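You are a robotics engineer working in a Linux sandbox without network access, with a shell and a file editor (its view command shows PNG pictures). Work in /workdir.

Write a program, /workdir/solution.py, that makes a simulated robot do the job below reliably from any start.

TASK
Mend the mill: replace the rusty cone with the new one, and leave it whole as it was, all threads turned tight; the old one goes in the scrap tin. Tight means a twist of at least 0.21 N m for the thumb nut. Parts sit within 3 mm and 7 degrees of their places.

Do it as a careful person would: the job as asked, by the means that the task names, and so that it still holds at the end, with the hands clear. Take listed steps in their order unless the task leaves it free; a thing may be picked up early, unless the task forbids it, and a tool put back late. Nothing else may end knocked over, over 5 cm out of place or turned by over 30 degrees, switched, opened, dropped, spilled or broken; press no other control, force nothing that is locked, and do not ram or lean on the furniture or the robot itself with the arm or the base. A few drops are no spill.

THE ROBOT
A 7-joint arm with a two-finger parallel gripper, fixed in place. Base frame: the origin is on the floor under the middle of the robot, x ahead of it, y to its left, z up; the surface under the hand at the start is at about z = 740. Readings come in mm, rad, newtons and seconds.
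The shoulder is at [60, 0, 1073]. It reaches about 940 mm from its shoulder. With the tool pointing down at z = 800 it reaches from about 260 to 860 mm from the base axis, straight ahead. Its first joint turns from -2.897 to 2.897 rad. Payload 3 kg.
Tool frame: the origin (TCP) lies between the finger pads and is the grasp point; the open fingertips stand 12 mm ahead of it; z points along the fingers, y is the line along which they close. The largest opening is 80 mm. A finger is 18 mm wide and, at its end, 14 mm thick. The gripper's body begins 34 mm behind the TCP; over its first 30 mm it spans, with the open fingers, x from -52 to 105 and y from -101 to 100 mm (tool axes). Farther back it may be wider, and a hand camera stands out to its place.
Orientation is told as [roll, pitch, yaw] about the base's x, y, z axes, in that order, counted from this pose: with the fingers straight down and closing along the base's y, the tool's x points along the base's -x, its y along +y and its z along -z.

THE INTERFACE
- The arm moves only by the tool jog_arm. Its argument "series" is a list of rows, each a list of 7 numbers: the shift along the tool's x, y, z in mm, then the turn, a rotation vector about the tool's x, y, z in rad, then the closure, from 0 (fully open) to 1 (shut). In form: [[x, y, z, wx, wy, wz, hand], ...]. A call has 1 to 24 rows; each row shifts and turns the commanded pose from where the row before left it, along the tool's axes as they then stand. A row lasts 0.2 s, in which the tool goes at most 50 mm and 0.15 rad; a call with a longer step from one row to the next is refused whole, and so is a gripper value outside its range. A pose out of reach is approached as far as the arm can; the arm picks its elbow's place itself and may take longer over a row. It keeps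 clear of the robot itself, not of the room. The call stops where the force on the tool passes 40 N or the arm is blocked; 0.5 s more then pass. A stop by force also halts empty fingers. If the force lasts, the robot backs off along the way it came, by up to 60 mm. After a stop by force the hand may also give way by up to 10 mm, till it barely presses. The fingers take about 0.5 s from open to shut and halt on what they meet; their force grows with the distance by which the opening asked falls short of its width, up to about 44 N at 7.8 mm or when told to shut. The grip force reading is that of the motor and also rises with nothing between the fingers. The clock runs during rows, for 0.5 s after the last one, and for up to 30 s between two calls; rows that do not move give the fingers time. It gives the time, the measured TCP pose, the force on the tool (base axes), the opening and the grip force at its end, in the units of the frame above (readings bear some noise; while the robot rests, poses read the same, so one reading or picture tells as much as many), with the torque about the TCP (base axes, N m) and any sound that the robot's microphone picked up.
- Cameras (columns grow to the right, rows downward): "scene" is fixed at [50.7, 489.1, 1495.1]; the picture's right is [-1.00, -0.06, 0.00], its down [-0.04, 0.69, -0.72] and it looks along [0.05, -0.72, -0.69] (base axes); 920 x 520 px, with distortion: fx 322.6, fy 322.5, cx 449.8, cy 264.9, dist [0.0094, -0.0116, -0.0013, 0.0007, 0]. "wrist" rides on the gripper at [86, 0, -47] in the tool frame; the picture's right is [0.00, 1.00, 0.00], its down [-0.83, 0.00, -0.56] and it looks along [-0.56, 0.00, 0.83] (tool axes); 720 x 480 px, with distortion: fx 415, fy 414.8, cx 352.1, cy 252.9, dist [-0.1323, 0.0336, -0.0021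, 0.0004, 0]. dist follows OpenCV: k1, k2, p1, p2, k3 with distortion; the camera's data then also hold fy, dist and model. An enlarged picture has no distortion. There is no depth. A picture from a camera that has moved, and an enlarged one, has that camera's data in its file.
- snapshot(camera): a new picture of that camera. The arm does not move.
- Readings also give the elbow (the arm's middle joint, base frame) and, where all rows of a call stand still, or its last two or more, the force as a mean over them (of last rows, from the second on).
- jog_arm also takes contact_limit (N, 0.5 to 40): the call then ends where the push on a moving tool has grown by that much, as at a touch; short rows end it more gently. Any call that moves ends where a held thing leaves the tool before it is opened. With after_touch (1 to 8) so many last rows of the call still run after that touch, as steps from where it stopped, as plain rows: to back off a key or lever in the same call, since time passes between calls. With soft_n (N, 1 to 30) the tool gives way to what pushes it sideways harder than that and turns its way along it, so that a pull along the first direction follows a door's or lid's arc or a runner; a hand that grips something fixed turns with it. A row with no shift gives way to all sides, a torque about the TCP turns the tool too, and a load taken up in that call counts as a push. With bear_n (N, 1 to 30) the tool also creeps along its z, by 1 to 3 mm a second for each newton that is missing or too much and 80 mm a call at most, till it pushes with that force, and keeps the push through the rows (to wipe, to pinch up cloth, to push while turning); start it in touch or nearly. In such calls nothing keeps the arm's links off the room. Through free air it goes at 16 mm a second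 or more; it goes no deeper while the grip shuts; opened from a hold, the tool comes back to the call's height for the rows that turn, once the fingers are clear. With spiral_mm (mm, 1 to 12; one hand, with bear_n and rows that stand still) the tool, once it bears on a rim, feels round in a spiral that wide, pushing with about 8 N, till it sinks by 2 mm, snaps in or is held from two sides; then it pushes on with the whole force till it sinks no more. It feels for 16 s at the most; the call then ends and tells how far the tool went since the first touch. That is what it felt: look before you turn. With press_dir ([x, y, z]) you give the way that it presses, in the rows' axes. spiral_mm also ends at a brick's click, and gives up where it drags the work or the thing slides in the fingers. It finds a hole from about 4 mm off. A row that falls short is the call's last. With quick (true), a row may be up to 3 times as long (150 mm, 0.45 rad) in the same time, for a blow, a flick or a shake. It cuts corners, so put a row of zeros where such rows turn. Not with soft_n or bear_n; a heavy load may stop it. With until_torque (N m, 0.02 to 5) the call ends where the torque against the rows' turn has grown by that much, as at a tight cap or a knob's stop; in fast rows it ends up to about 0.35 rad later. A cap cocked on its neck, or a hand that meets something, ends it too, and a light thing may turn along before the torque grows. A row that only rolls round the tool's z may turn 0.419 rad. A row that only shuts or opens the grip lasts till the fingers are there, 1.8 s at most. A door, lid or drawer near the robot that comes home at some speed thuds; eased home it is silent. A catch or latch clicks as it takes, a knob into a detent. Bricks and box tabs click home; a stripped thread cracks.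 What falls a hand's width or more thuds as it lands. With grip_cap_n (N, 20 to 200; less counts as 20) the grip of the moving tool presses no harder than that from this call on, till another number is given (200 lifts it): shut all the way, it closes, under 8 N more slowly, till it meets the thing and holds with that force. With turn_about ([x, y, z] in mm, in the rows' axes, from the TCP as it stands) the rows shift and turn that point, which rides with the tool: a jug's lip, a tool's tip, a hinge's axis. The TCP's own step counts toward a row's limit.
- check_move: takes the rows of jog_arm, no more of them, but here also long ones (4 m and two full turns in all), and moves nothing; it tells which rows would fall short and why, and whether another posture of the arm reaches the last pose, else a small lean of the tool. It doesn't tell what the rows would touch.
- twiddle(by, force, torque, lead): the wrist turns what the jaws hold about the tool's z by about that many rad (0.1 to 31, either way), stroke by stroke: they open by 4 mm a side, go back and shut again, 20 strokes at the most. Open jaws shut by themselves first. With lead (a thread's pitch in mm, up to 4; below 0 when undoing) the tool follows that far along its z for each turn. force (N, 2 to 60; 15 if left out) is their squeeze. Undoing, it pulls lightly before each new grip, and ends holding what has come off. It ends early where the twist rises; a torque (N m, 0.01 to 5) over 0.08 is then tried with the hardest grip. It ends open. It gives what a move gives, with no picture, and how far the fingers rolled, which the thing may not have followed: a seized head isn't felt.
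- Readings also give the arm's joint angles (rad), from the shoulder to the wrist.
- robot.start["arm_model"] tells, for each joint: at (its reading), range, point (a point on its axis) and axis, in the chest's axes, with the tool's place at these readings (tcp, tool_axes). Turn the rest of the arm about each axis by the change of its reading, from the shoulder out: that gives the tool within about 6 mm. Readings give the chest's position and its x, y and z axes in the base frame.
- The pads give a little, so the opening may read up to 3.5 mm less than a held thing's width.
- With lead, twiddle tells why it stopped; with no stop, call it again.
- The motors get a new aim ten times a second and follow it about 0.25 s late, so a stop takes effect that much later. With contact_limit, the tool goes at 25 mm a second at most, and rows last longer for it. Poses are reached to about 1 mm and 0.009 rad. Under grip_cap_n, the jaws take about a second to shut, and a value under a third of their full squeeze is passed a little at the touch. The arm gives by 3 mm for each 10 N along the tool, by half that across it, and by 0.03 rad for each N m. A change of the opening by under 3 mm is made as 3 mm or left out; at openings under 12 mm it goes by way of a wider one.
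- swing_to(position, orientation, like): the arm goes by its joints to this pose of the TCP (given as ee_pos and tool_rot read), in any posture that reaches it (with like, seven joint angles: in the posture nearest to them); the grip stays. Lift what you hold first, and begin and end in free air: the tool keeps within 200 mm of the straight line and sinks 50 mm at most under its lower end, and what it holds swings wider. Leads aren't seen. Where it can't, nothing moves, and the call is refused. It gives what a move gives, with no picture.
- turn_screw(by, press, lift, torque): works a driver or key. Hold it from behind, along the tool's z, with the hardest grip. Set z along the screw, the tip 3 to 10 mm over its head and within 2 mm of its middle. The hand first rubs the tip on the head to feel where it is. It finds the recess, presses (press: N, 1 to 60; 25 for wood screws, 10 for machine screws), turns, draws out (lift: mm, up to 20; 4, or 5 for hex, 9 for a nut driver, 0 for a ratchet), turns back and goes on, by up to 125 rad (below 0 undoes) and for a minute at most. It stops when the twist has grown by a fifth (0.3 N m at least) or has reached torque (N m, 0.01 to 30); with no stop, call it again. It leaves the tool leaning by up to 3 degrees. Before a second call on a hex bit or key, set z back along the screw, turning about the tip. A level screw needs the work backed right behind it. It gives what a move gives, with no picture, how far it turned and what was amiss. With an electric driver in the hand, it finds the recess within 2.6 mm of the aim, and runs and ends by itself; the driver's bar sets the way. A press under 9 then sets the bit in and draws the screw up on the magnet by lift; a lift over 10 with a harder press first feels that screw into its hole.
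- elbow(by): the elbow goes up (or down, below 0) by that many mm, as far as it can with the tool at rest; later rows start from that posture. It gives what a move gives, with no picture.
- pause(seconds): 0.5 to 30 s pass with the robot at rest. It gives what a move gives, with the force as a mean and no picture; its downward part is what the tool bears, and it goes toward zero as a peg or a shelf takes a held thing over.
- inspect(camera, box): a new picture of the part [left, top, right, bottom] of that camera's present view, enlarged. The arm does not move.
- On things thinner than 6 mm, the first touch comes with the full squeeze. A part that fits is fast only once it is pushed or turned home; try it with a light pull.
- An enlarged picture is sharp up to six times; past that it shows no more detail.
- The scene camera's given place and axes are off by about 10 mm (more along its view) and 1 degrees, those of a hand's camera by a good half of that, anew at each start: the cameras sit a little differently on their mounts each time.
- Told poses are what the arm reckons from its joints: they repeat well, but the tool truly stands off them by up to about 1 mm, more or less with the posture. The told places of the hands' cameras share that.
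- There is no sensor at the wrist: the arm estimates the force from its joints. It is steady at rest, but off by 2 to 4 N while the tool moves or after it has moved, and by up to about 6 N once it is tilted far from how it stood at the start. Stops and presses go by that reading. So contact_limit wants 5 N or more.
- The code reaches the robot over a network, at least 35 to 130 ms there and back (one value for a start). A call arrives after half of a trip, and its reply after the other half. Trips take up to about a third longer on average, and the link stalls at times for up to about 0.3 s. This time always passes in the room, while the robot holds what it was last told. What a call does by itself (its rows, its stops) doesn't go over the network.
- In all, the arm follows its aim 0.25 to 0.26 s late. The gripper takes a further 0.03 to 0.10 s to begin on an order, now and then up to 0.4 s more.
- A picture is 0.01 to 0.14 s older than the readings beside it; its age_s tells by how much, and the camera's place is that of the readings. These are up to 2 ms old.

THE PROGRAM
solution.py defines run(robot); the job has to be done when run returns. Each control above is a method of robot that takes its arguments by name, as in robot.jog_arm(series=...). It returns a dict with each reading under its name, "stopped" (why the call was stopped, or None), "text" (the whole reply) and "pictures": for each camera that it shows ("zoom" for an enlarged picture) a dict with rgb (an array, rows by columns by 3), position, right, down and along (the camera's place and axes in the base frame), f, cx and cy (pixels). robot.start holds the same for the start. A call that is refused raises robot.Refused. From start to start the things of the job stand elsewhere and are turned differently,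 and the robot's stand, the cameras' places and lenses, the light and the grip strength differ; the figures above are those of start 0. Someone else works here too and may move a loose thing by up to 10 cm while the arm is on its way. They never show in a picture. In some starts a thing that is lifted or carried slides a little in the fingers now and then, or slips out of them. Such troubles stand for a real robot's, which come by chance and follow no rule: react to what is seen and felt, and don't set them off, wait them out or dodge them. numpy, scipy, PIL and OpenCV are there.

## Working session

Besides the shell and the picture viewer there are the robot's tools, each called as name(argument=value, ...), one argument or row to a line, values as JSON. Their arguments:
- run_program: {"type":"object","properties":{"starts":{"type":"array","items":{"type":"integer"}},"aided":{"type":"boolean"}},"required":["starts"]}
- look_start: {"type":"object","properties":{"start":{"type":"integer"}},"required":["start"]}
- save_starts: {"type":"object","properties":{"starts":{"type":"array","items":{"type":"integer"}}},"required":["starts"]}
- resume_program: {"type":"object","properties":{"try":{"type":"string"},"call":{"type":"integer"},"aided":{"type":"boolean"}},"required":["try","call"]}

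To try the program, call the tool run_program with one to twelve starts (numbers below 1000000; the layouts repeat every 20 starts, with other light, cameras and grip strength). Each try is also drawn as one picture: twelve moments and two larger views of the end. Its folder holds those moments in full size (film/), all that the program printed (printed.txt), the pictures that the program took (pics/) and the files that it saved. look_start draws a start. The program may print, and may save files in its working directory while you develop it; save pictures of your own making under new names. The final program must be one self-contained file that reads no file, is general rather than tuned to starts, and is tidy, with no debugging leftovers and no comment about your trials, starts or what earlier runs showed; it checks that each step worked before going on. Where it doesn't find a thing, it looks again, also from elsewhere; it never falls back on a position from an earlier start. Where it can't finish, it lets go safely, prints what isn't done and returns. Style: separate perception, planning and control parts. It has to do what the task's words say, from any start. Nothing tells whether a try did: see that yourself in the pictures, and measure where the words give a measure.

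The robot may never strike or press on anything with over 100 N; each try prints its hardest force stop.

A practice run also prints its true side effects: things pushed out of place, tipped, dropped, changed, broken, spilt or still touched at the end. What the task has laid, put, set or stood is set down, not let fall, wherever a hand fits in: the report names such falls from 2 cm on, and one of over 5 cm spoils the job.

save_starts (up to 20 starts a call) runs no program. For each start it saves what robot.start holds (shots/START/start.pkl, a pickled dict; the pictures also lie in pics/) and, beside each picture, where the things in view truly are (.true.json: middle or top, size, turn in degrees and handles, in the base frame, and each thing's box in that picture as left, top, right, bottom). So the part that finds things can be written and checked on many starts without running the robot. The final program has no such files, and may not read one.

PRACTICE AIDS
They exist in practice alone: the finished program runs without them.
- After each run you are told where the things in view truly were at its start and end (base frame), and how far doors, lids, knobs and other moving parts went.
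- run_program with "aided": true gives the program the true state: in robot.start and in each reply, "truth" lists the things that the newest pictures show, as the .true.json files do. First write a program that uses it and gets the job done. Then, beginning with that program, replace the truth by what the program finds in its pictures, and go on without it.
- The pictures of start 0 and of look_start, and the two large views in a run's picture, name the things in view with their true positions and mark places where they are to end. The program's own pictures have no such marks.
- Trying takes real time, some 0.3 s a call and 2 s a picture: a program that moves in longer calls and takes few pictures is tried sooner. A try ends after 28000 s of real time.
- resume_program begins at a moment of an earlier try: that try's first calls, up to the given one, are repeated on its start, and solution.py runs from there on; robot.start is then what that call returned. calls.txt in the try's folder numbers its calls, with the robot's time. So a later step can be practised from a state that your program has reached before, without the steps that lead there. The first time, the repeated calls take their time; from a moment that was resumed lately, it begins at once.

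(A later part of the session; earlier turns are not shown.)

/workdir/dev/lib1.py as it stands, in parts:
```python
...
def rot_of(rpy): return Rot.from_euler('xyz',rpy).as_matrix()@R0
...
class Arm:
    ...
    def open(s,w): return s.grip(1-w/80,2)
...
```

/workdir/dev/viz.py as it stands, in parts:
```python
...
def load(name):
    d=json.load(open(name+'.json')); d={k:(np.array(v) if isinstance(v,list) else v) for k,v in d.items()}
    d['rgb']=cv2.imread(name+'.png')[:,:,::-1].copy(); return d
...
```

```bash
cd /workdir; cat dev/e2.py; cat dev/kin.py; cat dev/viz.py dev/m.py
```

```text
H=np.pi/2; TH=np.radians(42)
def lean(yaw,th,uy=0):
    R=Rot.from_euler('z',yaw).as_matrix()@Rot.from_euler('x',uy).as_matrix()@down(0,th)
    r=rpy_of(R); r[2]+=2*np.pi*np.round((yaw-r[2])/(2*np.pi)); return r
def tcp_for(P,A): return P-rot_of(A)[:,2]*3
class Spy(Arm):
    held=None; known={}; rel=None; tag=''
    def take(s,rep):
        Arm.take(s,rep); s.note(rep); return rep
    def note(s,rep):
        for t in rep.get('truth',[]):
            if 'centre' not in t or t['name'] in('pin cap','swivel cover'): continue
            n=t['name']; c=V(*t['centre'])
            if n==s.held:
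                rel=s.R.T@(c-s.p)
                if s.rel is not None and (np.linalg.norm(rel-s.rel[0])>1.9 or abs(t['tilt']-s.rel[1])>2):
                    print('  SLIDE',n,s.tag,'t',s.last['time'],(rel-s.rel[0]).round(1),'world',(s.R@(rel-s.rel[0])).round(1),'tilt',s.rel[1],t['tilt'],'tcp',s.p,'w',s.last['width'],s.last['stopped'] or ''); s.rel=(rel,t['tilt'])
                if s.rel is None: s.rel=(rel,t['tilt'])
            elif n in s.known and np.linalg.norm(c-s.known[n][0])>4 and not(n=='hopper lid' and s.held=='seed hopper') and n!='thumb nut':
                print('  MOVED',n,s.tag,'t',s.last['time'],s.known[n][0],c,'tilt',t['tilt'],'tcp',s.p)
            s.known[n]=(c,t['tilt'],t['yaw'])
    def see(s):
        s.note(s.r.snapshot(camera='wrist'))
class Lost(Exception): pass
def pick(a,n,xy,z,A,w,cap,loose=True):
    a.tag='pick'
    for k in range(4):
        G=tcp_for(V(*xy,z),A)
        a.go([*a.cp[:2],max(a.cp[2],1000 if not loose or k==0 else 900)]); a.go([*G[:2],a.cp[2]],A,hand=1-w/80); a.go([*G[:2],max(G[2]+30,850 if not loose else 0)]); a.see()
        if not loose: break
        c,tilt,yaw=a.known[n]
        if n=='mill crank': c=c-31*V(np.cos(np.radians(yaw)),np.sin(np.radians(yaw)),0)
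        if tilt>10: raise Lost(n)
        if np.linalg.norm(c[:2]-xy)<3: break
        xy=c[:2]
    a.move(G,step=4,contact_limit=8); a.see()
    a.grip(1,2,grip_cap_n=cap); a.held=n; a.rel=None; a.note(a.last); a.tag='lift'
    print('grip',n,a.last['time'],a.last['width'],a.last['gripper_force'])
    a.move(G+[0,0,20],step=5); 
def carry(a,top,xy,A):
    a.go([*a.cp[:2],top],step=20); a.see(); a.tag='carry'; a.go([*xy,top],A,step=30); a.see()
def lower(a,G,w,mid=None):
    a.tag='lower'
    if mid is None: a.go(G+[0,0,12],step=25)
    else:
        a.go([*G[:2],mid+6],step=15); a.move([*G[:2],mid-8],step=1.5,contact_limit=6)
        if a.last['stopped']: a.log('ENTER'); raise Lost('enter')
        a.move(G+[0,0,25],step=5,contact_limit=8)
    a.see(); a.move(G-[0,0,6],step=1.5,contact_limit=6)
    print('   set',a.held,round(a.p[2]-G[2],1),'' if a.last['stopped'] else 'NO TOUCH')
    a.held=None; a.open(w); a.go(a.cp+[0,0,60],step=20)
def run(robot):
    a=Spy(robot)
    try: job(a,robot)
    except Exception as e:
        print('ENDED',repr(e),a.held,a.last['text'][-300:]); a.take(robot.pause(seconds=3)); a.note(robot.snapshot(camera='scene')); a.see(); print(a.known.get(a.held))
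def job(a,robot):
    a.go([480,150,1080],[0,0,0]); a.see()
    M=a.known['mill housing'][0]*[1,1,0]; az=np.arctan2(M[1],M[0]-60)
    a.go([M[0]-100,M[1]+100,1080],[0,0,0]); a.see()
    a.go(M+[0,0,1000],[0,0,az+0.8],hand=0.4); a.go(M+[0,0,924.5],step=10)
    for i in range(6):
        a.take(robot.twiddle(by=-31,lead=-1.25,force=20,torque=0.6)); a.sync()
        if a.last['gripper_force']>5: a.hand=1; break
    a.held='thumb nut'; a.rel=None; a.see(); a.tag='lift'
    S={'thumb nut':(M[0]-140,M[1]+90),'mill crank':(M[0]-260,M[1]+70),'seed hopper':(M[0]-190,M[1]-390),'feed worm':(M[0]-190,M[1]-280),'mill housing':(M[0]-190,M[1]-170),'grinding ring':(M[0]-190,M[1]-55)}
    carry(a,975,S['thumb nut'],[0,0,H]); lower(a,V(*S['thumb nut'],753),50)
    A=[0,0,-H+0.1]
    pick(a,'mill crank',M[:2],909,A,44,30,False); carry(a,975,S['mill crank'],A); lower(a,V(*S['mill crank'],754),44)
    A0=lean(az+H,TH); P=(('seed hopper',875,51,76),('feed worm',860,43,40),('mill housing',841,53,56),('grinding ring',826,33,72))
    for n,zc,foot,w in P:
        pick(a,n,M[:2],zc,A0,w,30,False); carry(a,945+foot,S[n],lean(H,TH)); lower(a,tcp_for(V(*S[n],740+foot),lean(H,TH)),w)
    A1=lean(az+H,TH,0.1)
    pick(a,'rusty cone',M[:2],809,A1,56,30,False); T=a.known['scrap tin'][0]; At=lean(np.arctan2(T[1],T[0]-60)+2.6,TH)
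    carry(a,965,T[:2],At); T=a.known['scrap tin'][0]; G=tcp_for(V(*T[:2],760),At); a.go([*G[:2],900]); lower(a,G,52)
    c=a.known['cone'][0]; a.go([*a.cp[:2],1000]); a.go(M+[-50,0,1000],[0,0,H])
    pick(a,'cone',c[:2],751,[0,0,0],56,30); S['cone']=(M[0]-190,M[1]+45-0); S['cone']=(M[0]-150,M[1]+200)
    carry(a,980,S['cone'],[0,0,H]); lower(a,V(*S['cone'],754),56)
    for n,zc,foot,w in (('cone',809,16,56),)+P[::-1]:
        pick(a,n,a.known[n][0][:2],740+foot,lean(H,TH),w,30); G=tcp_for(M+[0,0,zc],A0); carry(a,945+foot,G[:2],A0)
        if n=='cone':
            a.go([*G[:2],923+foot+8],step=15); a.move([*G[:2],923+foot-8],step=1.5,contact_limit=6)
            if a.last['stopped']: a.log('ENTER'); raise Lost('enter')
            a.move([*G[:2],835],step=5,contact_limit=8); G=tcp_for(M+[0,0,zc],A1); a.move([*G[:2],833],A1,rstep=0.02); lower(a,G,w)
        else: lower(a,G,w,mid=923+foot+2-(50 if n=='seed hopper' else 0))
    c,tilt,yaw=a.known['mill crank']; c=c-31*V(np.cos(np.radians(yaw)),np.sin(np.radians(yaw)),0)
    a.go([*a.cp[:2],1000]); a.go([M[0]-100,M[1],1000],[0,0,0])
    pick(a,'mill crank',c[:2],751,A,44,30); carry(a,975,M[:2],[0,0,A[2]+0.07]); lower(a,M+[0,0,912],44,mid=937)
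    pick(a,'thumb nut',a.known['thumb nut'][0][:2],751,[0,0,2.6],52,30); carry(a,975,M[:2],[0,0,2.6]); a.go(M+[0,0,942],step=8); a.move(M+[0,0,925],step=1,contact_limit=5); a.log('touch'); a.held=None
    for i in range(6):
        a.take(robot.twiddle(by=31,lead=1.25,force=20,torque=0.33)); a.log('tw'); a.sync()
        if a.last['stopped']: break
    a.go(M+[0,0,990],step=10); a.see(); print('DONE',a.known['mill crank'],a.known['thumb nut'])
import sys; sys.path.insert(0,'/workdir/dev')
from lib0 import *
import pickle
st=pickle.load(open('/workdir/shots/0/start.pkl','rb'))
M=st['arm_model']; C=np.array(st['chest position'])
AT=np.array(M['at']);PT=np.array(M['point'])+C;AX=np.array(M['axis']);AX/=np.linalg.norm(AX,axis=1)[:,None];RG=np.array(M['range'])
def fk(q):
    R=np.eye(3);t=np.zeros(3);pts=[];axs=[]
    for i in range(7):
        p=R@PT[i]+t;a=R@AX[i];pts.append(p);axs.append(a)
        Q=Rot.from_rotvec(a*(q[i]-AT[i])).as_matrix()
        R=Q@R;t=Q@(t-p)+p
    return R@(np.array(M['tcp'])+C)+t,R@np.array(M['tool_axes']).T,np.array(pts),np.array(axs)
def ik(p,R,q0):
    q=np.array(q0,float)
    for it in range(200):
        P,Q,pts,axs=fk(q)
        e=np.r_[(p-P)/300,Rot.from_matrix(R@Q.T).as_rotvec()]
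        J=np.vstack([np.cross(axs,P-pts).T/300,axs.T])
        if np.abs(e).max()<1e-4 and it>20: break
        Ji=J.T@np.linalg.inv(J@J.T+1e-3*np.eye(6))
        n=np.zeros(7);n[2]=-q[2]*0.2
        dq=Ji@e+(np.eye(7)-Ji@J)@n*(it<100)
        q=np.clip(q+dq*min(1,0.2/np.abs(dq).max()),RG[:,0],RG[:,1])
    return q,np.abs(e).max()
def tilted(az,th,roll=0):
    return Rot.from_euler('z',az).as_matrix()@Rot.from_euler('x',roll).as_matrix()@Rot.from_euler('y',-th).as_matrix()@down(np.pi)
if __name__=='__main__':
    np.set_printoptions(precision=2,suppress=True)
    print(RG)
    for p in ([660,75,805],[660,325,805],[710,125,805],[660,75,980],[660,325,980],[826,128,755],[780,230,755],[592,115,755],[560,0,755],[520,0,755],[480,0,755],[440,0,755],[480,0,900],[520,0,950]):
        az=np.arctan2(p[1],p[0]-60)
        q,e=ik(np.array(p),tilted(az,np.radians(42)),[az,0.2,0,2,0,0.3,-3.1])
        print(p,q,round(e,4))
import sys; sys.path.insert(0,'/workdir/dev')
from lib0 import *
def load(name):
    d=json.load(open(name+'.json')); d={k:(np.array(v) if isinstance(v,list) else v) for k,v in d.items()}
    d['rgb']=cv2.imread(name+'.png')[:,:,::-1].copy(); return d
def montage(ims,cols,out,size=None):
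    ims=[cv2.imread(i)[:,:,::-1] if isinstance(i,str) else i for i in ims]
    if size is None: size=(ims[0].shape[1],ims[0].shape[0])
    ims=[cv2.resize(i,size,interpolation=cv2.INTER_AREA) for i in ims]
    while len(ims)%cols: ims.append(ims[0]*0)
    M=np.vstack([np.hstack(ims[i:i+cols]) for i in range(0,len(ims),cols)])
    cv2.imwrite(out,M[:,:,::-1])
import sys
from viz import *
out=sys.argv[1]; cols=int(sys.argv[2]); w=int(sys.argv[3]); fs=sys.argv[4:]
im=cv2.imread(fs[0]); montage(fs,cols,out,(w,int(w*im.shape[0]/im.shape[1])))
```

```bash
cd /workdir; for d in runs/019_*; do echo "== $d"; grep -v "MOVED book" $d/printed.txt | cut -c1-260 | head -70; done
```

```text
== runs/019_start11
   set thumb nut 2.7 
grip mill crank 223.9 23.5 27.6
  SLIDE mill crank lower t 236.9 [ 0.6 -1.  -4.1] world [-1.   0.5  4.1] tilt 8 1 tcp [400.  295.9 752.4] w 23.3 stopped in row 12: the force on the tool changed by as much as was asked; the commanded pose now lies on the row's line, as far along as the tool g
   set mill crank -1.6 
grip seed hopper 258.6 58.6 24.8
   set seed hopper 0.2 
grip feed worm 285.1 19.2 26.2
   set feed worm 0.6 
grip mill housing 312.1 37.4 24.5
   set mill housing 0.4 
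grip grinding ring 338.5 53.5 25.1
   set grinding ring -0.7 
grip rusty cone 363.0 39.1 27.7
  SLIDE rusty cone carry t 369.2 [-0.8 -0.9  1. ] world [-0.   0.9 -1.3] tilt 0 5 tcp [669.7 464.6 965.5] w 38.9 
  SLIDE rusty cone lower t 377.0 [ 1.7  0.2 -1. ] world [ 0.6 -0.2  1.9] tilt 5 1 tcp [669.1 464.8 763.6] w 38.4 stopped in row 10: the force on the tool changed by as much as was asked; the commanded pose now lies on the row's line, as far along as the tool g
   set rusty cone 1.4 
grip cone 400.8 39.1 24.4
   set cone -0.2 
grip cone 433.3 38.9 24.8
  SLIDE cone carry t 453.7 [-0.6 -0.1 -0.1] world [-0.1  0.5 -0.3] tilt 0 3 tcp [659.9 227.1 834.1] w 38.6 
   set cone 7.7 
  MOVED cone lower t 458.8 [660. 225. 812.] [659. 225. 805.] tilt 0 tcp [659.5 227.3 819.4]
grip grinding ring 471.3 53.5 24.5
   set grinding ring -0.1 
grip mill housing 504.3 37.4 24.0
   set mill housing 0.3 
grip feed worm 539.3 19.4 24.4
   set feed worm -0.1 
grip seed hopper 573.0 58.6 25.5
   set seed hopper 0.3 
grip mill crank 614.3 23.0 26.6
   set mill crank 0.0 
grip thumb nut 649.1 29.0 25.1
touch t 660.2 [659.6, 224.7, 930.9] [0.0, 0.004, 2.601] F [0.0, -0.7, 0.5] w 29.0 g 24.3 stopped in row 12: the force on the tool changed by as much as was asked; the commanded pose now lies on the r
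tw t 725.1 [659.7, 225.1, 926.3] [-0.002, 0.018, -1.946] F [0.9, -2.0, -1.4] w 45.1 g 0.0 
       ['fingers rolled: 20.246', 'strokes: 7']
tw t 786.1 [659.4, 224.7, 923.8] [0.007, 0.016, -1.96] F [0.6, -1.2, 0.0] w 45.1 g 0.1 
       ['fingers rolled: 15.708', 'strokes: 6']
tw t 845.8 [659.9, 225.1, 924.7] [0.0, -0.012, 1.044] F [1.2, -1.0, -0.1] w 45.1 g 0.0 the twist at the wrist rose to the torque asked for
       ['fingers rolled: 9.477', 'strokes: 6']
DONE (array([657., 194., 915.]), 0, -96.0) (array([660., 224., 919.]), 0, -130.0)
== runs/019_start13
  SLIDE thumb nut carry t 201.1 [ 17.9 -15.9 211.6] world [  17.1  -17.4 -211.6] tilt 1 93 tcp [518.9 164.3 975.4] w 0.0 stopped in row 19: the held thing left the tool; the commanded pose is now the measured one
STOP t 201.1 [518.9, 164.3, 975.4] [-0.005, -0.002, 1.574] F [0.8, 0.1, 1.4] w 0.0 g 30.3 stopped in row 19: the held thing left the tool; the commanded pose is now the measured one
       ['heard: thud']
ENDED RuntimeError('stop') thumb nut 
elbow: [117.1, 39.2, 1392.1]
joints allow a turn about the tool's z of: [4.014, -2.269]
chest position: [-0.2, -0.1, 1073.0]
chest axes: [[1.0, 0.0, 0.0002], [0.0, 1.0, 0.0], [-0.0002, 0.0, 1.0]]
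heard: thud
stopped in row 19: the held thing left the tool; the commanded pose is now the measured one
  SLIDE thumb nut carry t 204.7 [ 1. -1.  1.] world [ 1. -1. -1.] tilt 93 90 tcp [518.9 164.3 975.4] w 0.0 
(array([537., 147., 755.]), 90, -129.0)
== runs/019_start16
   set thumb nut 5.5 
grip mill crank 321.3 23.4 26.6
  SLIDE mill crank lower t 333.4 [ 0.8 -0.1 -4.5] world [-0.2  0.8  4.5] tilt 8 0 tcp [400.8 394.5 752.4] w 23.4 stopped in row 12: the force on the tool changed by as much as was asked; the commanded pose now lies on the row's line, as far along as the tool g
   set mill crank -1.6 
grip seed hopper 357.2 58.5 26.6
   set seed hopper 0.1 
grip feed worm 385.6 19.5 27.1
   set feed worm -0.7 
grip mill housing 415.7 37.2 26.7
   set mill housing 0.3 
grip grinding ring 441.4 53.1 26.6
   set grinding ring 0.6 
grip rusty cone 470.1 39.9 26.0
  SLIDE rusty cone carry t 477.2 [0.7 0.2 0.5] world [ 0.9 -0.1  0.1] tilt 0 5 tcp [641.7 534.8 965. ] w 39.9 
   set rusty cone 1.1 
grip cone 508.4 39.3 26.0
   set cone 0.4 
SHORT t 531.2 [509.5, 526.1, 999.0] [-0.001, 0.604, 1.574] F [1.4, 0.7, -2.3] w 56.4 g 0.0 
       ['out of reach, approached as far as the arm can: row 6 (row 6: the arm is stretched; short by 1.0 mm and 0.122 rad)']
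[ 1.093  1.127 -0.384  0.503 -0.052  2.007 -0.749]
ENDED RuntimeError('short') None ow: [234.0, 268.1, 1139.1]
out of reach, approached as far as the arm can: row 6 (row 6: the arm is stretched; short by 1.0 mm and 0.122 rad)
joints allow a turn about the tool's z of: [2.793, -2.967]
chest position: [-0.2, 0.1, 1073.0]
chest axes: [[1.0, 0.0, 0.0], [0.0, 1.0, 0.0], [0.0, 0.0, 1.0]]
None
== runs/019_start4
   set thumb nut 0.4 
grip mill crank 222.0 23.4 29.4
  SLIDE mill crank lower t 234.3 [ 0.7 -0.9 -4.1] world [-1.   0.6  4.1] tilt 8 1 tcp [400.1 195.7 752.5] w 23.1 stopped in row 11: the force on the tool changed by as much as was asked; the commanded pose now lies on the row's line, as far along as the tool g
   set mill crank -1.5 
grip seed hopper 257.0 57.7 29.3
   set seed hopper -0.1 
grip feed worm 284.3 18.9 28.3
   set feed worm 0.3 
grip mill housing 310.5 36.8 30.5
   set mill housing 0.1 
grip grinding ring 337.1 52.8 30.5
   set grinding ring 0.8 
grip rusty cone 362.3 38.8 28.9
  SLIDE rusty cone carry t 369.4 [-0.2 -1.2  0.4] world [ 0.2  1.2 -0.4] tilt 0 5 tcp [721.1 367.6 966. ] w 38.8 
   set rusty cone 2.0 
grip cone 397.4 38.8 31.1
   set cone 0.3 
grip cone 424.7 38.8 29.5
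  SLIDE cone carry t 444.4 [ 0.3 -0.4 -0.2] world [ 0.4 -0.   0.3] tilt 0 3 tcp [660.1 127.2 833.4] w 38.5 
   set cone 5.0 
  MOVED cone lower t 449.6 [660. 125. 810.] [660. 125. 805.] tilt 0 tcp [659.1 126.2 816.2]
grip grinding ring 461.8 52.8 30.7
   set grinding ring 0.2 
grip mill housing 497.2 36.8 30.3
   set mill housing -0.1 
grip feed worm 532.1 19.2 29.1
   set feed worm 0.4 
grip seed hopper 570.0 57.7 29.0
   set seed hopper 0.7 
grip mill crank 611.5 23.1 29.4
   set mill crank -0.3 
grip thumb nut 648.3 29.4 29.5
touch t 660.5 [660.1, 124.7, 931.1] [0.0, 0.0, 2.602] F [0.8, -2.2, -1.6] w 29.4 g 29.8 stopped in row 12: the force on the tool changed by as much as was asked; the commanded pose now lies on the r
tw t 726.0 [660.0, 125.0, 927.1] [-0.002, 0.002, -2.129] F [0.0, -1.2, -0.9] w 45.5 g 0.0 
       ['fingers rolled: 20.42', 'strokes: 7']
tw t 788.0 [660.0, 125.0, 923.3] [0.002, -0.002, -2.145] F [-0.1, -1.2, -1.6] w 46.5 g 0.0 
       ['fingers rolled: 15.708', 'strokes: 6']
tw t 851.5 [660.2, 124.9, 923.4] [0.0, -0.007, 0.543] F [-2.1, -0.5, -0.8] w 45.8 g 0.0 the twist at the wrist rose to the torque asked for
       ['fingers rolled: 9.809', 'strokes: 6']
STOP t 852.7 [660.2, 124.3, 964.1] [0.002, -0.009, 0.545] F [0.4, 0.0, -1.4] w 5.9 g 0.0 stopped in row 5: the held thing left the tool; the commanded pose is now the measured one
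ENDED RuntimeError('stop') None  0.881, -0.389]
elbow: [228.0, 48.7, 1349.1]
joints allow a turn about the tool's z of: [2.967, -3.316]
chest position: [0.0, 0.0, 1073.0]
chest axes: [[1.0, 0.0, 0.0001], [0.0, 1.0, 0.0], [-0.0001, 0.0, 1.0]]
stopped in row 5: the held thing left the tool; the commanded pose is now the measured one
None
== runs/019_start5
   set thumb nut 0.8 
grip mill crank 224.4 23.2 30.8
  SLIDE mill crank lower t 237.2 [ 0.2 -0.3 -3.2] world [-0.4  0.2  3.2] tilt 7 0 tcp [399.8 295.2 752.4] w 23.2 stopped in row 11: the force on the tool changed by as much as was asked; the commanded pose now lies on the row's line, as far along as the tool g
   set mill crank -1.6 
grip seed hopper 258.7 58.4 29.2
   set seed hopper -0.5 
grip feed worm 286.8 19.1 29.4
   set feed worm 0.5 
grip mill housing 314.0 37.3 30.0
   set mill housing -0.5 
grip grinding ring 343.9 53.6 30.4
   set grinding ring 0.1 
grip rusty cone 373.6 39.1 30.0
  SLIDE rusty cone lift t 375.7 [-14.6  -1.7  16.2] world [ -0.2  -0.1 -21.9] tilt 0 1 tcp [659.3 228.  834.1] w 9.7 stopped in row 4: the held thing left the tool; the commanded pose is now the measured one
  SLIDE rusty cone lift t 377.9 [-7.4  2.2 11. ] world [ -2.6  -3.  -12.9] tilt 1 5 tcp [663. 229. 963.] w 7.8 
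  MOVED poppy mill lift t 377.9 [655. 225. 832.] [658. 224. 949.] tilt 5 tcp [663. 229. 963.]
SHORT t 377.9 [663.0, 229.0, 963.0] [0.125, 0.732, 2.014] F [1.5, -0.6, -19.9] w 7.8 g 29.2 
[-1.854 -0.764  2.21   1.688 -0.148  1.115 -1.426]
ENDED RuntimeError('short') rusty cone 
width: 7.8
gripper_force: 29.2
joint angles: [-1.854, -0.764, 2.21, 1.688, -0.148, 1.115, -1.426]
elbow: [194.0, 226.0, 1267.1]
joints allow a turn about the tool's z of: [4.014, -2.443]
chest position: [0.4, 0.2, 1072.9]
chest axes: [[1.0, 0.0, -0.0004], [0.0, 1.0, -0.0001], [0.0004, 0.0001, 1.0]]
(array([660., 223., 921.]), 5, -82.0)
== runs/019_start7
  SLIDE thumb nut lift t 395.3 [ 0.2  0.5 30. ] world [  0.1  -0.1 -30. ] tilt 0 0 tcp [709.7 125.1 975. ] w 48.5 
  SLIDE thumb nut carry t 398.0 [  89.5 -140.5    0.9] world [140.1 -90.2  -0.6] tilt 0 0 tcp [570.5 215.6 975.6] w 48.5 
  SLIDE thumb nut lower t 401.6 [   0.9   -0.6 -211.7] world [  1.   -0.9 211.7] tilt 0 0 tcp [569.  215.4 764.5] w 48.5 
  SLIDE thumb nut lower t 405.8 [ -2.2   1.3 -12.6] world [-1.3  2.2 12.6] tilt 0 0 tcp [571.  214.3 751.9] w 48.5 stopped in row 12: the force on the tool changed by as much as was asked; the commanded pose now lies on the row's line, as far along as the tool
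   set thumb nut -1.1 
grip mill crank 421.1 23.5 28.0
  SLIDE mill crank lower t 434.2 [ 1.1  0.5 -4.2] world [0.4 1.1 4.2] tilt 7 0 tcp [450.6 195.  752.1] w 23.3 stopped in row 12: the force on the tool changed by as much as was asked; the commanded pose now lies on the row's line, as far along as the tool got
   set mill crank -1.9 
grip seed hopper 454.9 57.8 25.3
   set seed hopper -0.3 
grip feed worm 483.7 19.2 26.0
   set feed worm 0.3 
grip mill housing 513.8 37.0 25.1
   set mill housing 0.8 
grip grinding ring 539.7 52.8 24.8
   set grinding ring 0.5 
grip rusty cone 565.8 39.1 25.2
  SLIDE rusty cone carry t 572.0 [-0.5 -0.2  0.2] world [-0.2  0.3 -0.5] tilt 0 5 tcp [769.2 293.4 964.8] w 38.9 
  SLIDE rusty cone lower t 579.1 [ 0.7  0.2 -0.4] world [ 0.2 -0.2  0.8] tilt 5 1 tcp [767.  293.6 762. ] w 38.4 stopped in row 11: the force on the tool changed by as much as was asked; the commanded pose now lies on the row's line, as far along as the tool g
   set rusty cone -0.2 
grip cone 598.7 39.1 25.4
   set cone 0.1 
grip cone 628.1 38.9 25.4
  SLIDE cone carry t 646.6 [-0.3  0.1  0.2] world [-0.1  0.1 -0.3] tilt 0 3 tcp [710.1 127.4 832.7] w 38.4 
   set cone 2.2 
grip grinding ring 666.0 52.8 25.7
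   set grinding ring -0.1 
grip mill housing 698.5 37.0 24.9
   set mill housing 0.2 
grip feed worm 734.5 19.2 28.8
   set feed worm -0.2 
grip seed hopper 771.5 57.6 24.4
   set seed hopper 0.3 
grip mill crank 813.8 29.3 25.4
  SLIDE mill crank lift t 815.2 [-0.  -0.7 20.2] world [ -0.7  -0.  -20.2] tilt 0 0 tcp [451.7 194.8 773.4] w 29.3 
  SLIDE mill crank lift t 818.2 [ -0.    0.7 201.4] world [ 2.000e-01  1.000e+00 -2.014e+02] tilt 0 0 tcp [451.5 193.8 974.8] w 29.3 
  SLIDE mill crank carry t 821.8 [ 1.131e+02 -2.462e+02 -2.000e-01] world [-261.8   69.9   -0.5] tilt 0 0 tcp [710.  125.2 975.1] w 29.3 
  SLIDE mill crank lower t 823.2 [  0.4  -0.2 -32.4] world [-0.3  0.4 32.4] tilt 0 0 tcp [710.3 124.8 942.7] w 29.3 
  SLIDE mill crank lower t 825.8 [ -0.2  -0.2 -13.3] world [-0.2 -0.2 13.3] tilt 0 0 tcp [710.5 125.  929.4] w 29.3 
  SLIDE mill crank lower t 826.8 [0.1 0.2 7.4] world [ 0.2  0.1 -7.4] tilt 0 0 tcp [710.3 124.9 936.8] w 29.3 
  SLIDE mill crank lower t 830.1 [ -0.4  -0.2 -14.9] world [-0.2 -0.4 14.9] tilt 0 0 tcp [710.5 125.3 921.9] w 29.3 stopped in row 13: the force on the tool changed by as much as was asked; the commanded pose now lies on the row's line, as far along as the too
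   set mill crank 9.9 
STOP t 842.1 [710.8, 126.1, 900.9] [-0.002, -0.002, 2.595] F [0.1, -2.6, 1.2] w 52.3 g 0.1 stopped in row 4: the force on the tool passed its limit at 146 N (the readings are from after the stop); the 
ENDED RuntimeError('stop') None 887, -1.745]
chest position: [-0.1, -0.0, 1073.0]
chest axes: [[1.0, 0.0, 0.0], [0.0, 1.0, 0.0], [0.0, 0.0, 1.0]]
stops so far: 1, the hardest at 146 N
stopped in row 4: the force on the tool passed its limit at 146 N (the readings are from after the stop); the commanded pose is now the measured one
None
== runs/019_start8
  SLIDE thumb nut carry t 195.5 [-89.   63.8 217.2] world [-104.2  -31.  -217.6] tilt 1 179 tcp [587.9 271.3 975. ] w 0.0 stopped in row 10: the held thing left the tool; the commanded pose is now the measured one
STOP t 195.5 [587.9, 271.3, 975.0] [-0.004, 0.002, 2.813] F [0.2, -0.7, 0.1] w 0.0 g 29.0 stopped in row 10: the held thing left the tool; the commanded pose is now the measured one
       ['heard: thud, thud']
ENDED RuntimeError('stop') thumb nut ow: [222.1, 25.1, 1355.0]
joints allow a turn about the tool's z of: [4.363, -1.92]
chest position: [0.1, -0.1, 1072.9]
chest axes: [[1.0, 0.0, -0.0001], [0.0, 1.0, 0.0], [0.0001, 0.0, 1.0]]
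heard: thud, thud
stopped in row 10: the held thing left the tool; the commanded pose is now the measured one
(array([483., 240., 750.]), 179, -164.0)
== runs/019_start9
  SLIDE thumb nut carry t 200.6 [ 2.   0.8 -0.1] world [-0.8 -2.   0.1] tilt 0 0 tcp [519.4 315.7 975.2] w 29.0 
   set thumb nut 2.1 
grip mill crank 223.3 23.3 30.3
  SLIDE mill crank lower t 237.2 [ 0.5 -0.6 -3.1] world [-0.6  0.5  3.1] tilt 7 1 tcp [400.  295.6 752.5] w 23.3 stopped in row 12: the force on the tool changed by as much as was asked; the commanded pose now lies on the row's line, as far along as the tool g
   set mill crank -1.5 
grip seed hopper 259.7 58.6 29.6
   set seed hopper 0.2 
grip feed worm 288.6 19.1 29.7
   set feed worm 0.7 
grip mill housing 315.2 37.4 30.7
   set mill housing 0.6 
grip grinding ring 343.9 53.5 27.9
   set grinding ring 0.7 
grip rusty cone 373.3 39.1 29.0
  SLIDE rusty cone carry t 380.9 [-1.1  0.2  0.3] world [-0.6 -0.3 -0.9] tilt 0 6 tcp [665.1 452.2 966.4] w 39.1 
   set rusty cone 2.2 
grip cone 413.7 39.1 30.0
   set cone 0.0 
grip cone 444.8 38.6 29.6
  SLIDE cone carry t 465.0 [ 0.1  0.3 -0.4] world [-0.3  0.1  0.4] tilt 0 3 tcp [660.5 226.2 834.1] w 38.6 
   set cone 4.2 
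  MOVED cone lower t 470.7 [660. 225. 809.] [659. 225. 805.] tilt 0 tcp [658.2 225.4 815.1]
grip grinding ring 482.4 53.3 30.8
   set grinding ring 0.2 
grip mill housing 518.0 37.4 30.3
   set mill housing -0.0 
grip feed worm 556.5 19.3 31.0
   set feed worm -0.4 
grip seed hopper 593.8 58.4 28.7
   set seed hopper 0.2 
grip mill crank 637.1 23.1 30.0
   set mill crank -0.6 
grip thumb nut 672.7 29.8 30.9
touch t 684.6 [660.3, 225.3, 930.5] [0.0, 0.002, 2.597] F [0.9, -1.2, 0.5] w 29.8 g 30.7 stopped in row 13: the force on the tool changed by as much as was asked; the commanded pose now lies on the r
tw t 748.9 [659.8, 225.2, 924.9] [0.002, -0.006, -1.946] F [-0.4, -0.7, -0.4] w 46.6 g 0.0 
       ['fingers rolled: 20.246', 'strokes: 7']
tw t 810.2 [659.8, 225.6, 919.7] [-0.005, 0.005, -1.948] F [-0.3, -0.7, 0.1] w 45.6 g 0.1 
       ['fingers rolled: 15.708', 'strokes: 6']
tw t 835.3 [660.0, 225.3, 919.2] [0.002, 0.005, -0.555] F [0.1, -1.3, 0.1] w 45.6 g 0.2 the twist at the wrist rose to the torque asked for
       ['fingers rolled: 2.042', 'strokes: 3']
STOP t 837.2 [659.4, 225.2, 961.7] [0.004, 0.004, -0.559] F [0.2, -1.7, 0.2] w 0.0 g 25.0 stopped in row 5: the held thing left the tool; the commanded pose is now the measured one
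ENDED RuntimeError('stop') None 1.25, 0.368]
elbow: [187.9, 246.3, 1246.0]
joints allow a turn about the tool's z of: [1.745, -4.363]
chest position: [-0.1, -0.1, 1073.1]
chest axes: [[1.0, 0.0, 0.0001], [0.0, 1.0, 0.0], [-0.0001, 0.0, 1.0]]
stopped in row 5: the held thing left the tool; the commanded pose is now the measured one
None
```

```bash
cd /workdir; grep -c "" runs/019_start7/calls.txt; head -30 runs/019_start7/calls.txt | cut -c1-300; echo; grep MOVED runs/019_*/printed.txt | grep -v book | cut -c1-200; grep "MOVED book" runs/019_*/printed.txt | head -5 | cut -c1-200; ls runs/019_start7
```

```text
320
1 1.6 s jog_arm
2 1.7 s snapshot
3 3.3 s jog_arm
4 3.3 s snapshot
5 5.7 s jog_arm
6 8.1 s jog_arm
7 75.2 s twiddle
8 150.7 s twiddle
9 217.6 s twiddle
10 286.2 s twiddle
11 349.2 s twiddle
12 394.1 s twiddle
13 394.1 s snapshot
14 395.3 s jog_arm
15 395.4 s snapshot
16 398.0 s jog_arm
17 399.0 s jog_arm
18 399.0 s snapshot
19 401.6 s jog_arm
20 402.6 s jog_arm
21 402.7 s snapshot
22 405.8 s jog_arm
23 406.8 s jog_arm
24 408.1 s jog_arm
25 409.1 s jog_arm
26 410.9 s jog_arm
27 416.0 s jog_arm
28 417.2 s jog_arm
29 417.3 s snapshot
30 419.5 s jog_arm

runs/019_start11/printed.txt:  MOVED cone lower t 458.8 [660. 225. 812.] [659. 225. 805.] tilt 0 tcp [659.5 227.3 819.4]
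runs/019_start4/printed.txt:  MOVED cone lower t 449.6 [660. 125. 810.] [660. 125. 805.] tilt 0 tcp [659.1 126.2 816.2]
runs/019_start5/printed.txt:  MOVED poppy mill lift t 377.9 [655. 225. 832.] [658. 224. 949.] tilt 5 tcp [663. 229. 963.]
runs/019_start9/printed.txt:  MOVED cone lower t 470.7 [660. 225. 809.] [659. 225. 805.] tilt 0 tcp [658.2 225.4 815.1]
runs/019_start4/printed.txt:  MOVED book carry t 369.4 [1157.  409. 1029.] [1166.  367. 1020.] tilt 0 tcp [721.1 367.6 966. ]
runs/019_start4/printed.txt:  MOVED book carry t 369.4 [1166.  367. 1020.] [1156.  273. 1029.] tilt 0 tcp [721.1 367.6 966. ]
runs/019_start4/printed.txt:  MOVED book carry t 370.4 [1156.  273. 1029.] [1157.  409. 1029.] tilt 0 tcp [719.9 368.9 963.8]
runs/019_start4/printed.txt:  MOVED book lower t 381.4 [1157.  409. 1029.] [1160.  307. 1038.] tilt 0 tcp [ 718.8  368.9 1000.5]
runs/019_start4/printed.txt:  MOVED book lower t 381.4 [1160.  307. 1038.] [1166.  367. 1020.] tilt 0 tcp [ 718.8  368.9 1000.5]
calls.txt
film
film.png
pics
printed.txt
solution.py
```

```bash
cd /workdir/dev; python m.py ../v/a.png 3 600 ../shots/{0,3,7,12,15,18}/pics/*wrist.png; ls ../shots/0 ../shots/0/pics; cat ../shots/0/pics/*wrist.json; ls ../runs/018_start0 | head -80 | tr '\n' ' '
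```

```text
../shots/0:
pics
start.pkl

../shots/0/pics:
000_scene.json
000_scene.png
000_scene.true.json
000_wrist.json
000_wrist.png
000_wrist.true.json
{"position": [349.6, -21.6, 1121.7], "right": [-0.0006, 1.0, 0.0007], "down": [0.8269, 0.0001, 0.5625], "along": [0.5625, 0.0009, -0.8269], "f": 415.0, "cx": 352.1, "cy": 252.9, "fy": 414.8, "dist": [-0.1323, 0.0336, -0.0021, 0.0004, 0], "model": "radial", "age_s": 0.02}calls.txt cone0.json cone0.png cone0z.json cone0z.png cone1.json cone1.png cone1z.json cone1z.png cone2.json cone2.png cone2z.json cone2z.png crank0.json crank0.png crank0z.json crank0z.png crank1.json crank1.png crank1z.json crank1z.png crank2.json crank2.png crank2z.json crank2z.png film film.png hop0.json hop0.png hop0z.json hop0z.png hop1.json hop1.png hop1z.json hop1z.png hop2.json hop2.png hop2z.json hop2z.png hous0.json hous0.png hous0z.json hous0z.png hous1.json hous1.png hous1z.json hous1z.png hous2.json hous2.png hous2z.json hous2z.png nut0.json nut0.png nut0z.json nut0z.png nut1.json nut1.png nut1z.json nut1z.png nut2.json nut2.png nut2z.json nut2z.png pics printed.txt ring0.json ring0.png ring0z.json ring0z.png ring1.json ring1.png ring1z.json ring1z.png ring2.json ring2.png ring2z.json ring2z.png rusty0.json rusty0.png rusty0z.json 
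```

View /workdir/v/a.png

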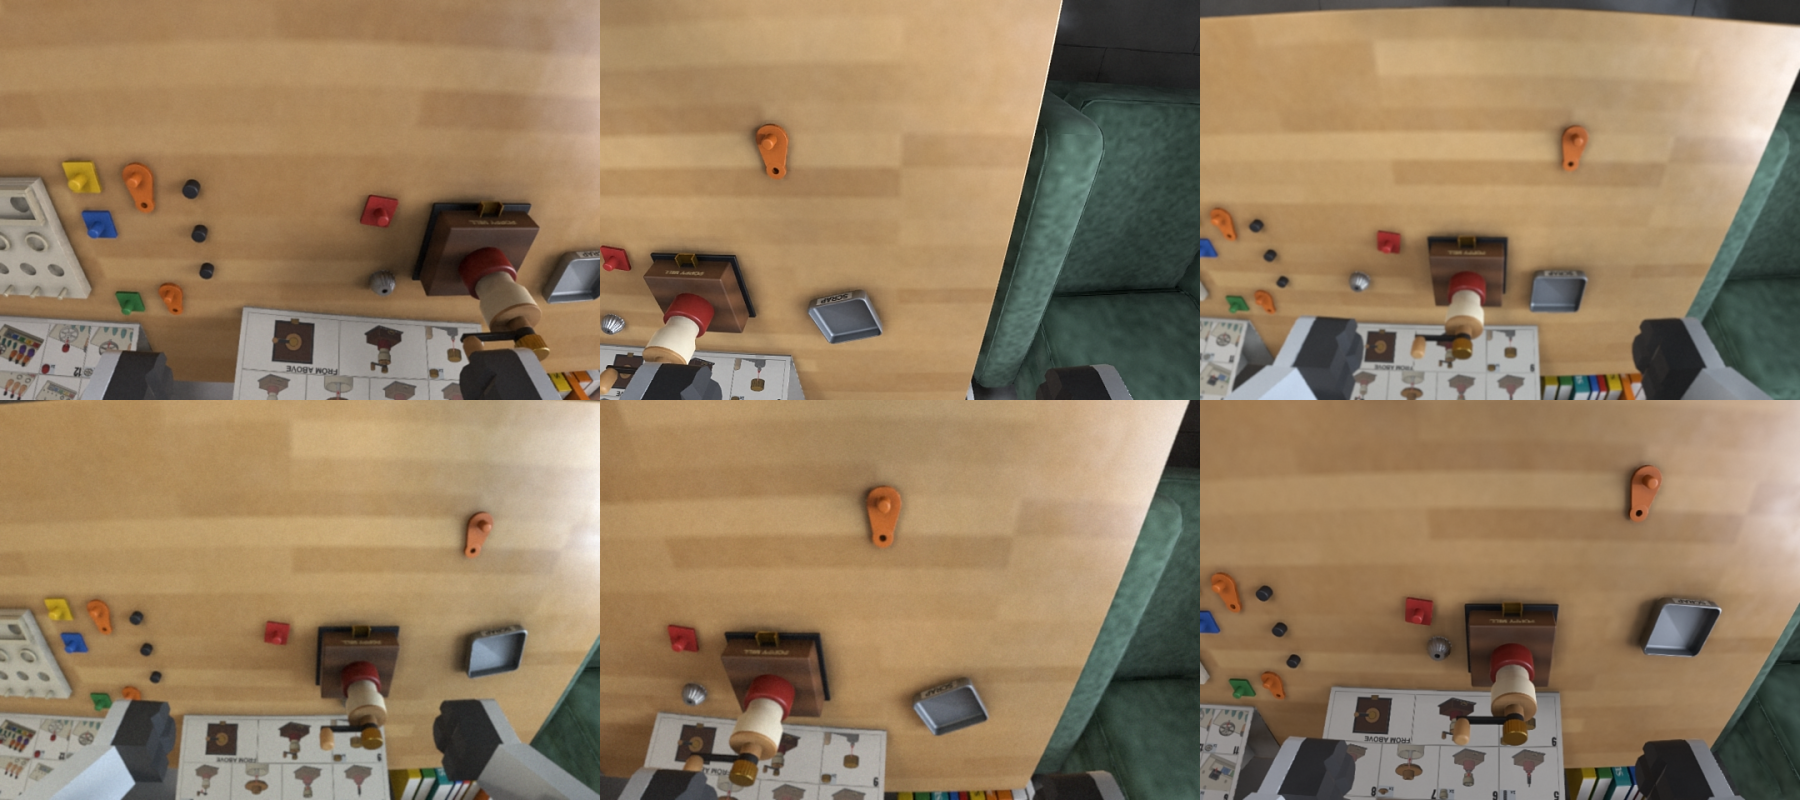

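```bash
cd /workdir/dev; cat > t1.py <<'E'
from lib1 import *
import pickle
np.set_printoptions(precision=2,suppress=True,linewidth=200)
for s in range(20):
    st=pickle.load(open(f'../shots/{s}/start.pkl','rb'))
    p=st['pictures']['wrist']; R=rot_of(st['tool_rot']); t=np.array(st['ee_pos'])
    tr={x['name']:x for x in json.load(open(f'../shots/{s}/pics/000_scene.true.json'))['things']} if 0 else None
    print(s,t,R.T@(p['position']-t),R.T@p['along'],R.T@p['right'],p['f'],p['cx'],p['cy'],p['rgb'].shape[:2],np.array(p['dist'])[:2],st['chest position'])
print(st.keys()); print(st['arm_model'])
E
python t1.py
```

```text
0 [ 435.4  -21.7 1074.4] [ 85.8   0.1 -47.3] [-0.56  0.    0.83] [ 0.  1. -0.] 415.0 352.1 252.9 (480, 720) [-0.13  0.03] [-0.1, -0.0, 1073.0]
1 [ 316.   368.5 1163.4] [ 85.7  -0.1 -47. ] [-0.56  0.    0.83] [ 0.  1. -0.] 415.0 352.1 252.9 (480, 720) [-0.13  0.03] [-0.0, -0.0, 1073.1]
2 [ 273.1  436.5 1128.7] [ 85.8  -0.2 -47.2] [-0.56 -0.    0.83] [0. 1. 0.] 415.0 352.1 252.9 (480, 720) [-0.13  0.03] [-0.1, -0.1, 1073.3]
3 [ 333.   423.8 1094.4] [ 85.9  -0.1 -47.1] [-0.56  0.    0.83] [ 0.  1. -0.] 415.0 352.1 252.9 (480, 720) [-0.13  0.03] [0.1, -0.0, 1073.3]
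4 [ 497.4  -45.1 1143. ] [ 85.8  -0.1 -47.1] [-0.56 -0.    0.83] [-0.  1.  0.] 415.0 352.1 252.9 (480, 720) [-0.13  0.03] [0.1, 0.0, 1073.0]
5 [ 343.6  342.8 1075.5] [ 85.7   0.1 -47.6] [-0.56  0.    0.83] [ 0.  1. -0.] 415.0 352.1 252.9 (480, 720) [-0.13  0.03] [-0.0, 0.1, 1072.9]
6 [ 430.   302.6 1114. ] [ 85.8    0.03 -47.4 ] [-0.56  0.    0.83] [ 0.  1. -0.] 415.0 352.1 252.9 (480, 720) [-0.13  0.03] [-0.1, 0.2, 1073.1]
7 [ 352.1  167.6 1163.8] [ 85.5   0.  -47.4] [-0.56 -0.    0.83] [-0.  1.  0.] 415.0 352.1 252.9 (480, 720) [-0.13  0.03] [-0.1, -0.0, 1073.0]
8 [ 469.8  -44.3 1138.2] [ 85.7    0.13 -47.2 ] [-0.56  0.    0.83] [0. 1. 0.] 415.0 352.1 252.9 (480, 720) [-0.13  0.03] [0.0, -0.0, 1072.9]
9 [ 485.8 -123.2 1171. ] [ 86.01  -0.1  -47.07] [-0.56  0.    0.83] [ 0.  1. -0.] 415.0 352.1 252.9 (480, 720) [-0.13  0.03] [-0.0, -0.1, 1073.1]
10 [ 493.2 -130.3 1133.9] [ 85.4   0.  -47.3] [-0.56  0.    0.83] [ 0.  1. -0.] 415.0 352.1 252.9 (480, 720) [-0.13  0.03] [-0.1, -0.2, 1073.0]
11 [ 382.5   -5.6 1123.7] [ 85.9    0.12 -47.1 ] [-0.56 -0.    0.83] [0. 1. 0.] 415.0 352.1 252.9 (480, 720) [-0.13  0.03] [-0.1, -0.1, 1073.0]
12 [ 373.    20.1 1158.2] [ 85.9  -0.1 -47.1] [-0.56 -0.    0.83] [0. 1. 0.] 415.0 352.1 252.9 (480, 720) [-0.13  0.03] [-0.1, -0.0, 1073.2]
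13 [ 389.7  338.5 1145.7] [ 85.7   0.  -47.3] [-0.56  0.    0.83] [-0.  1. -0.] 415.0 352.1 252.9 (480, 720) [-0.13  0.03] [-0.1, -0.1, 1073.0]
14 [ 383.6  249.6 1146.3] [ 85.89   0.29 -47.23] [-0.56 -0.    0.83] [-0.  1. -0.] 415.0 352.1 252.9 (480, 720) [-0.13  0.03] [-0.0, 0.1, 1072.9]
15 [ 421.   241.  1091.4] [ 85.51   0.1  -47.57] [-0.56 -0.    0.83] [-0.  1.  0.] 415.0 352.1 252.9 (480, 720) [-0.13  0.03] [0.1, -0.1, 1073.0]
16 [ 456.4  132.5 1169.3] [ 85.7    0.37 -47.3 ] [-0.56 -0.    0.83] [-0.  1. -0.] 415.0 352.1 252.9 (480, 720) [-0.13  0.03] [-0.2, 0.1, 1073.0]
17 [ 372.5  264.9 1136.7] [ 85.85   0.3  -47.39] [-0.56  0.    0.83] [ 0.  1. -0.] 415.0 352.1 252.9 (480, 720) [-0.13  0.03] [0.0, -0.0, 1072.9]
18 [ 391.5  150.7 1130.4] [ 85.8   -0.21 -47.3 ] [-0.56  0.    0.83] [0. 1. 0.] 415.0 352.1 252.9 (480, 720) [-0.13  0.03] [0.1, -0.1, 1073.0]
19 [ 370.3 -255.9 1161.9] [ 85.85  -0.1  -47.19] [-0.56  0.    0.83] [ 0.  1. -0.] 415.0 352.1 252.9 (480, 720) [-0.13  0.03] [0.1, -0.1, 1073.1]
dict_keys(['stopped', 'text', 'time', 'ee_pos', 'tool_rot', 'wrist_force', 'ft_torque', 'width', 'gripper_force', 'joint angles', 'elbow', 'chest position', 'chest axes', 'pictures', 'arm_model'])
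{'at': [-0.51732, -0.503, -0.14364, 2.33281, -0.07069, 1.30725, -0.6243], 'range': [[-2.86234, 2.86234], [-1.72788, 1.72788], [-2.86234, 2.86234], [0.10472, 3.03687], [-2.86234, 2.86234], [-0.57596, 3.12414], [-3.64774, 2.07694]], 'point': [[60.0, 0.0, 0.0], [60.0, 0.0, 0.0], [-72.4, 75.3, 276.9], [-16.1, 29.7, 316.2], [298.6, -204.5, 296.0], [298.6, -204.5, 296.0], [370.1, -255.9, 189.0]], 'axis': [[0.0, 0.0, 1.0], [0.4945, 0.8692, 0.0], [-0.419, 0.2384, 0.8761], [0.5984, 0.7982, 0.069], [0.7833, -0.5648, -0.2597], [0.585, 0.811, 0.0008], [0.0012, 0.0001, -1.0]], 'slides': [False, False, False, False, False, False, False], 'tcp': [370.2, -255.9, 89.0], 'tool_axes': [[-1.0, 0.0006, -0.0012], [0.0006, 1.0, 0.0001], [0.0012, 0.0001, -1.0]]}
```

```bash
cd /workdir/dev; python m.py ../v/a.png 6 330 ../runs/018_start0/{hop,worm,hous,ring,nut,crank,cone,rusty,tin,shaft}{0,1,2}z.png
```

```text
(no output)
```

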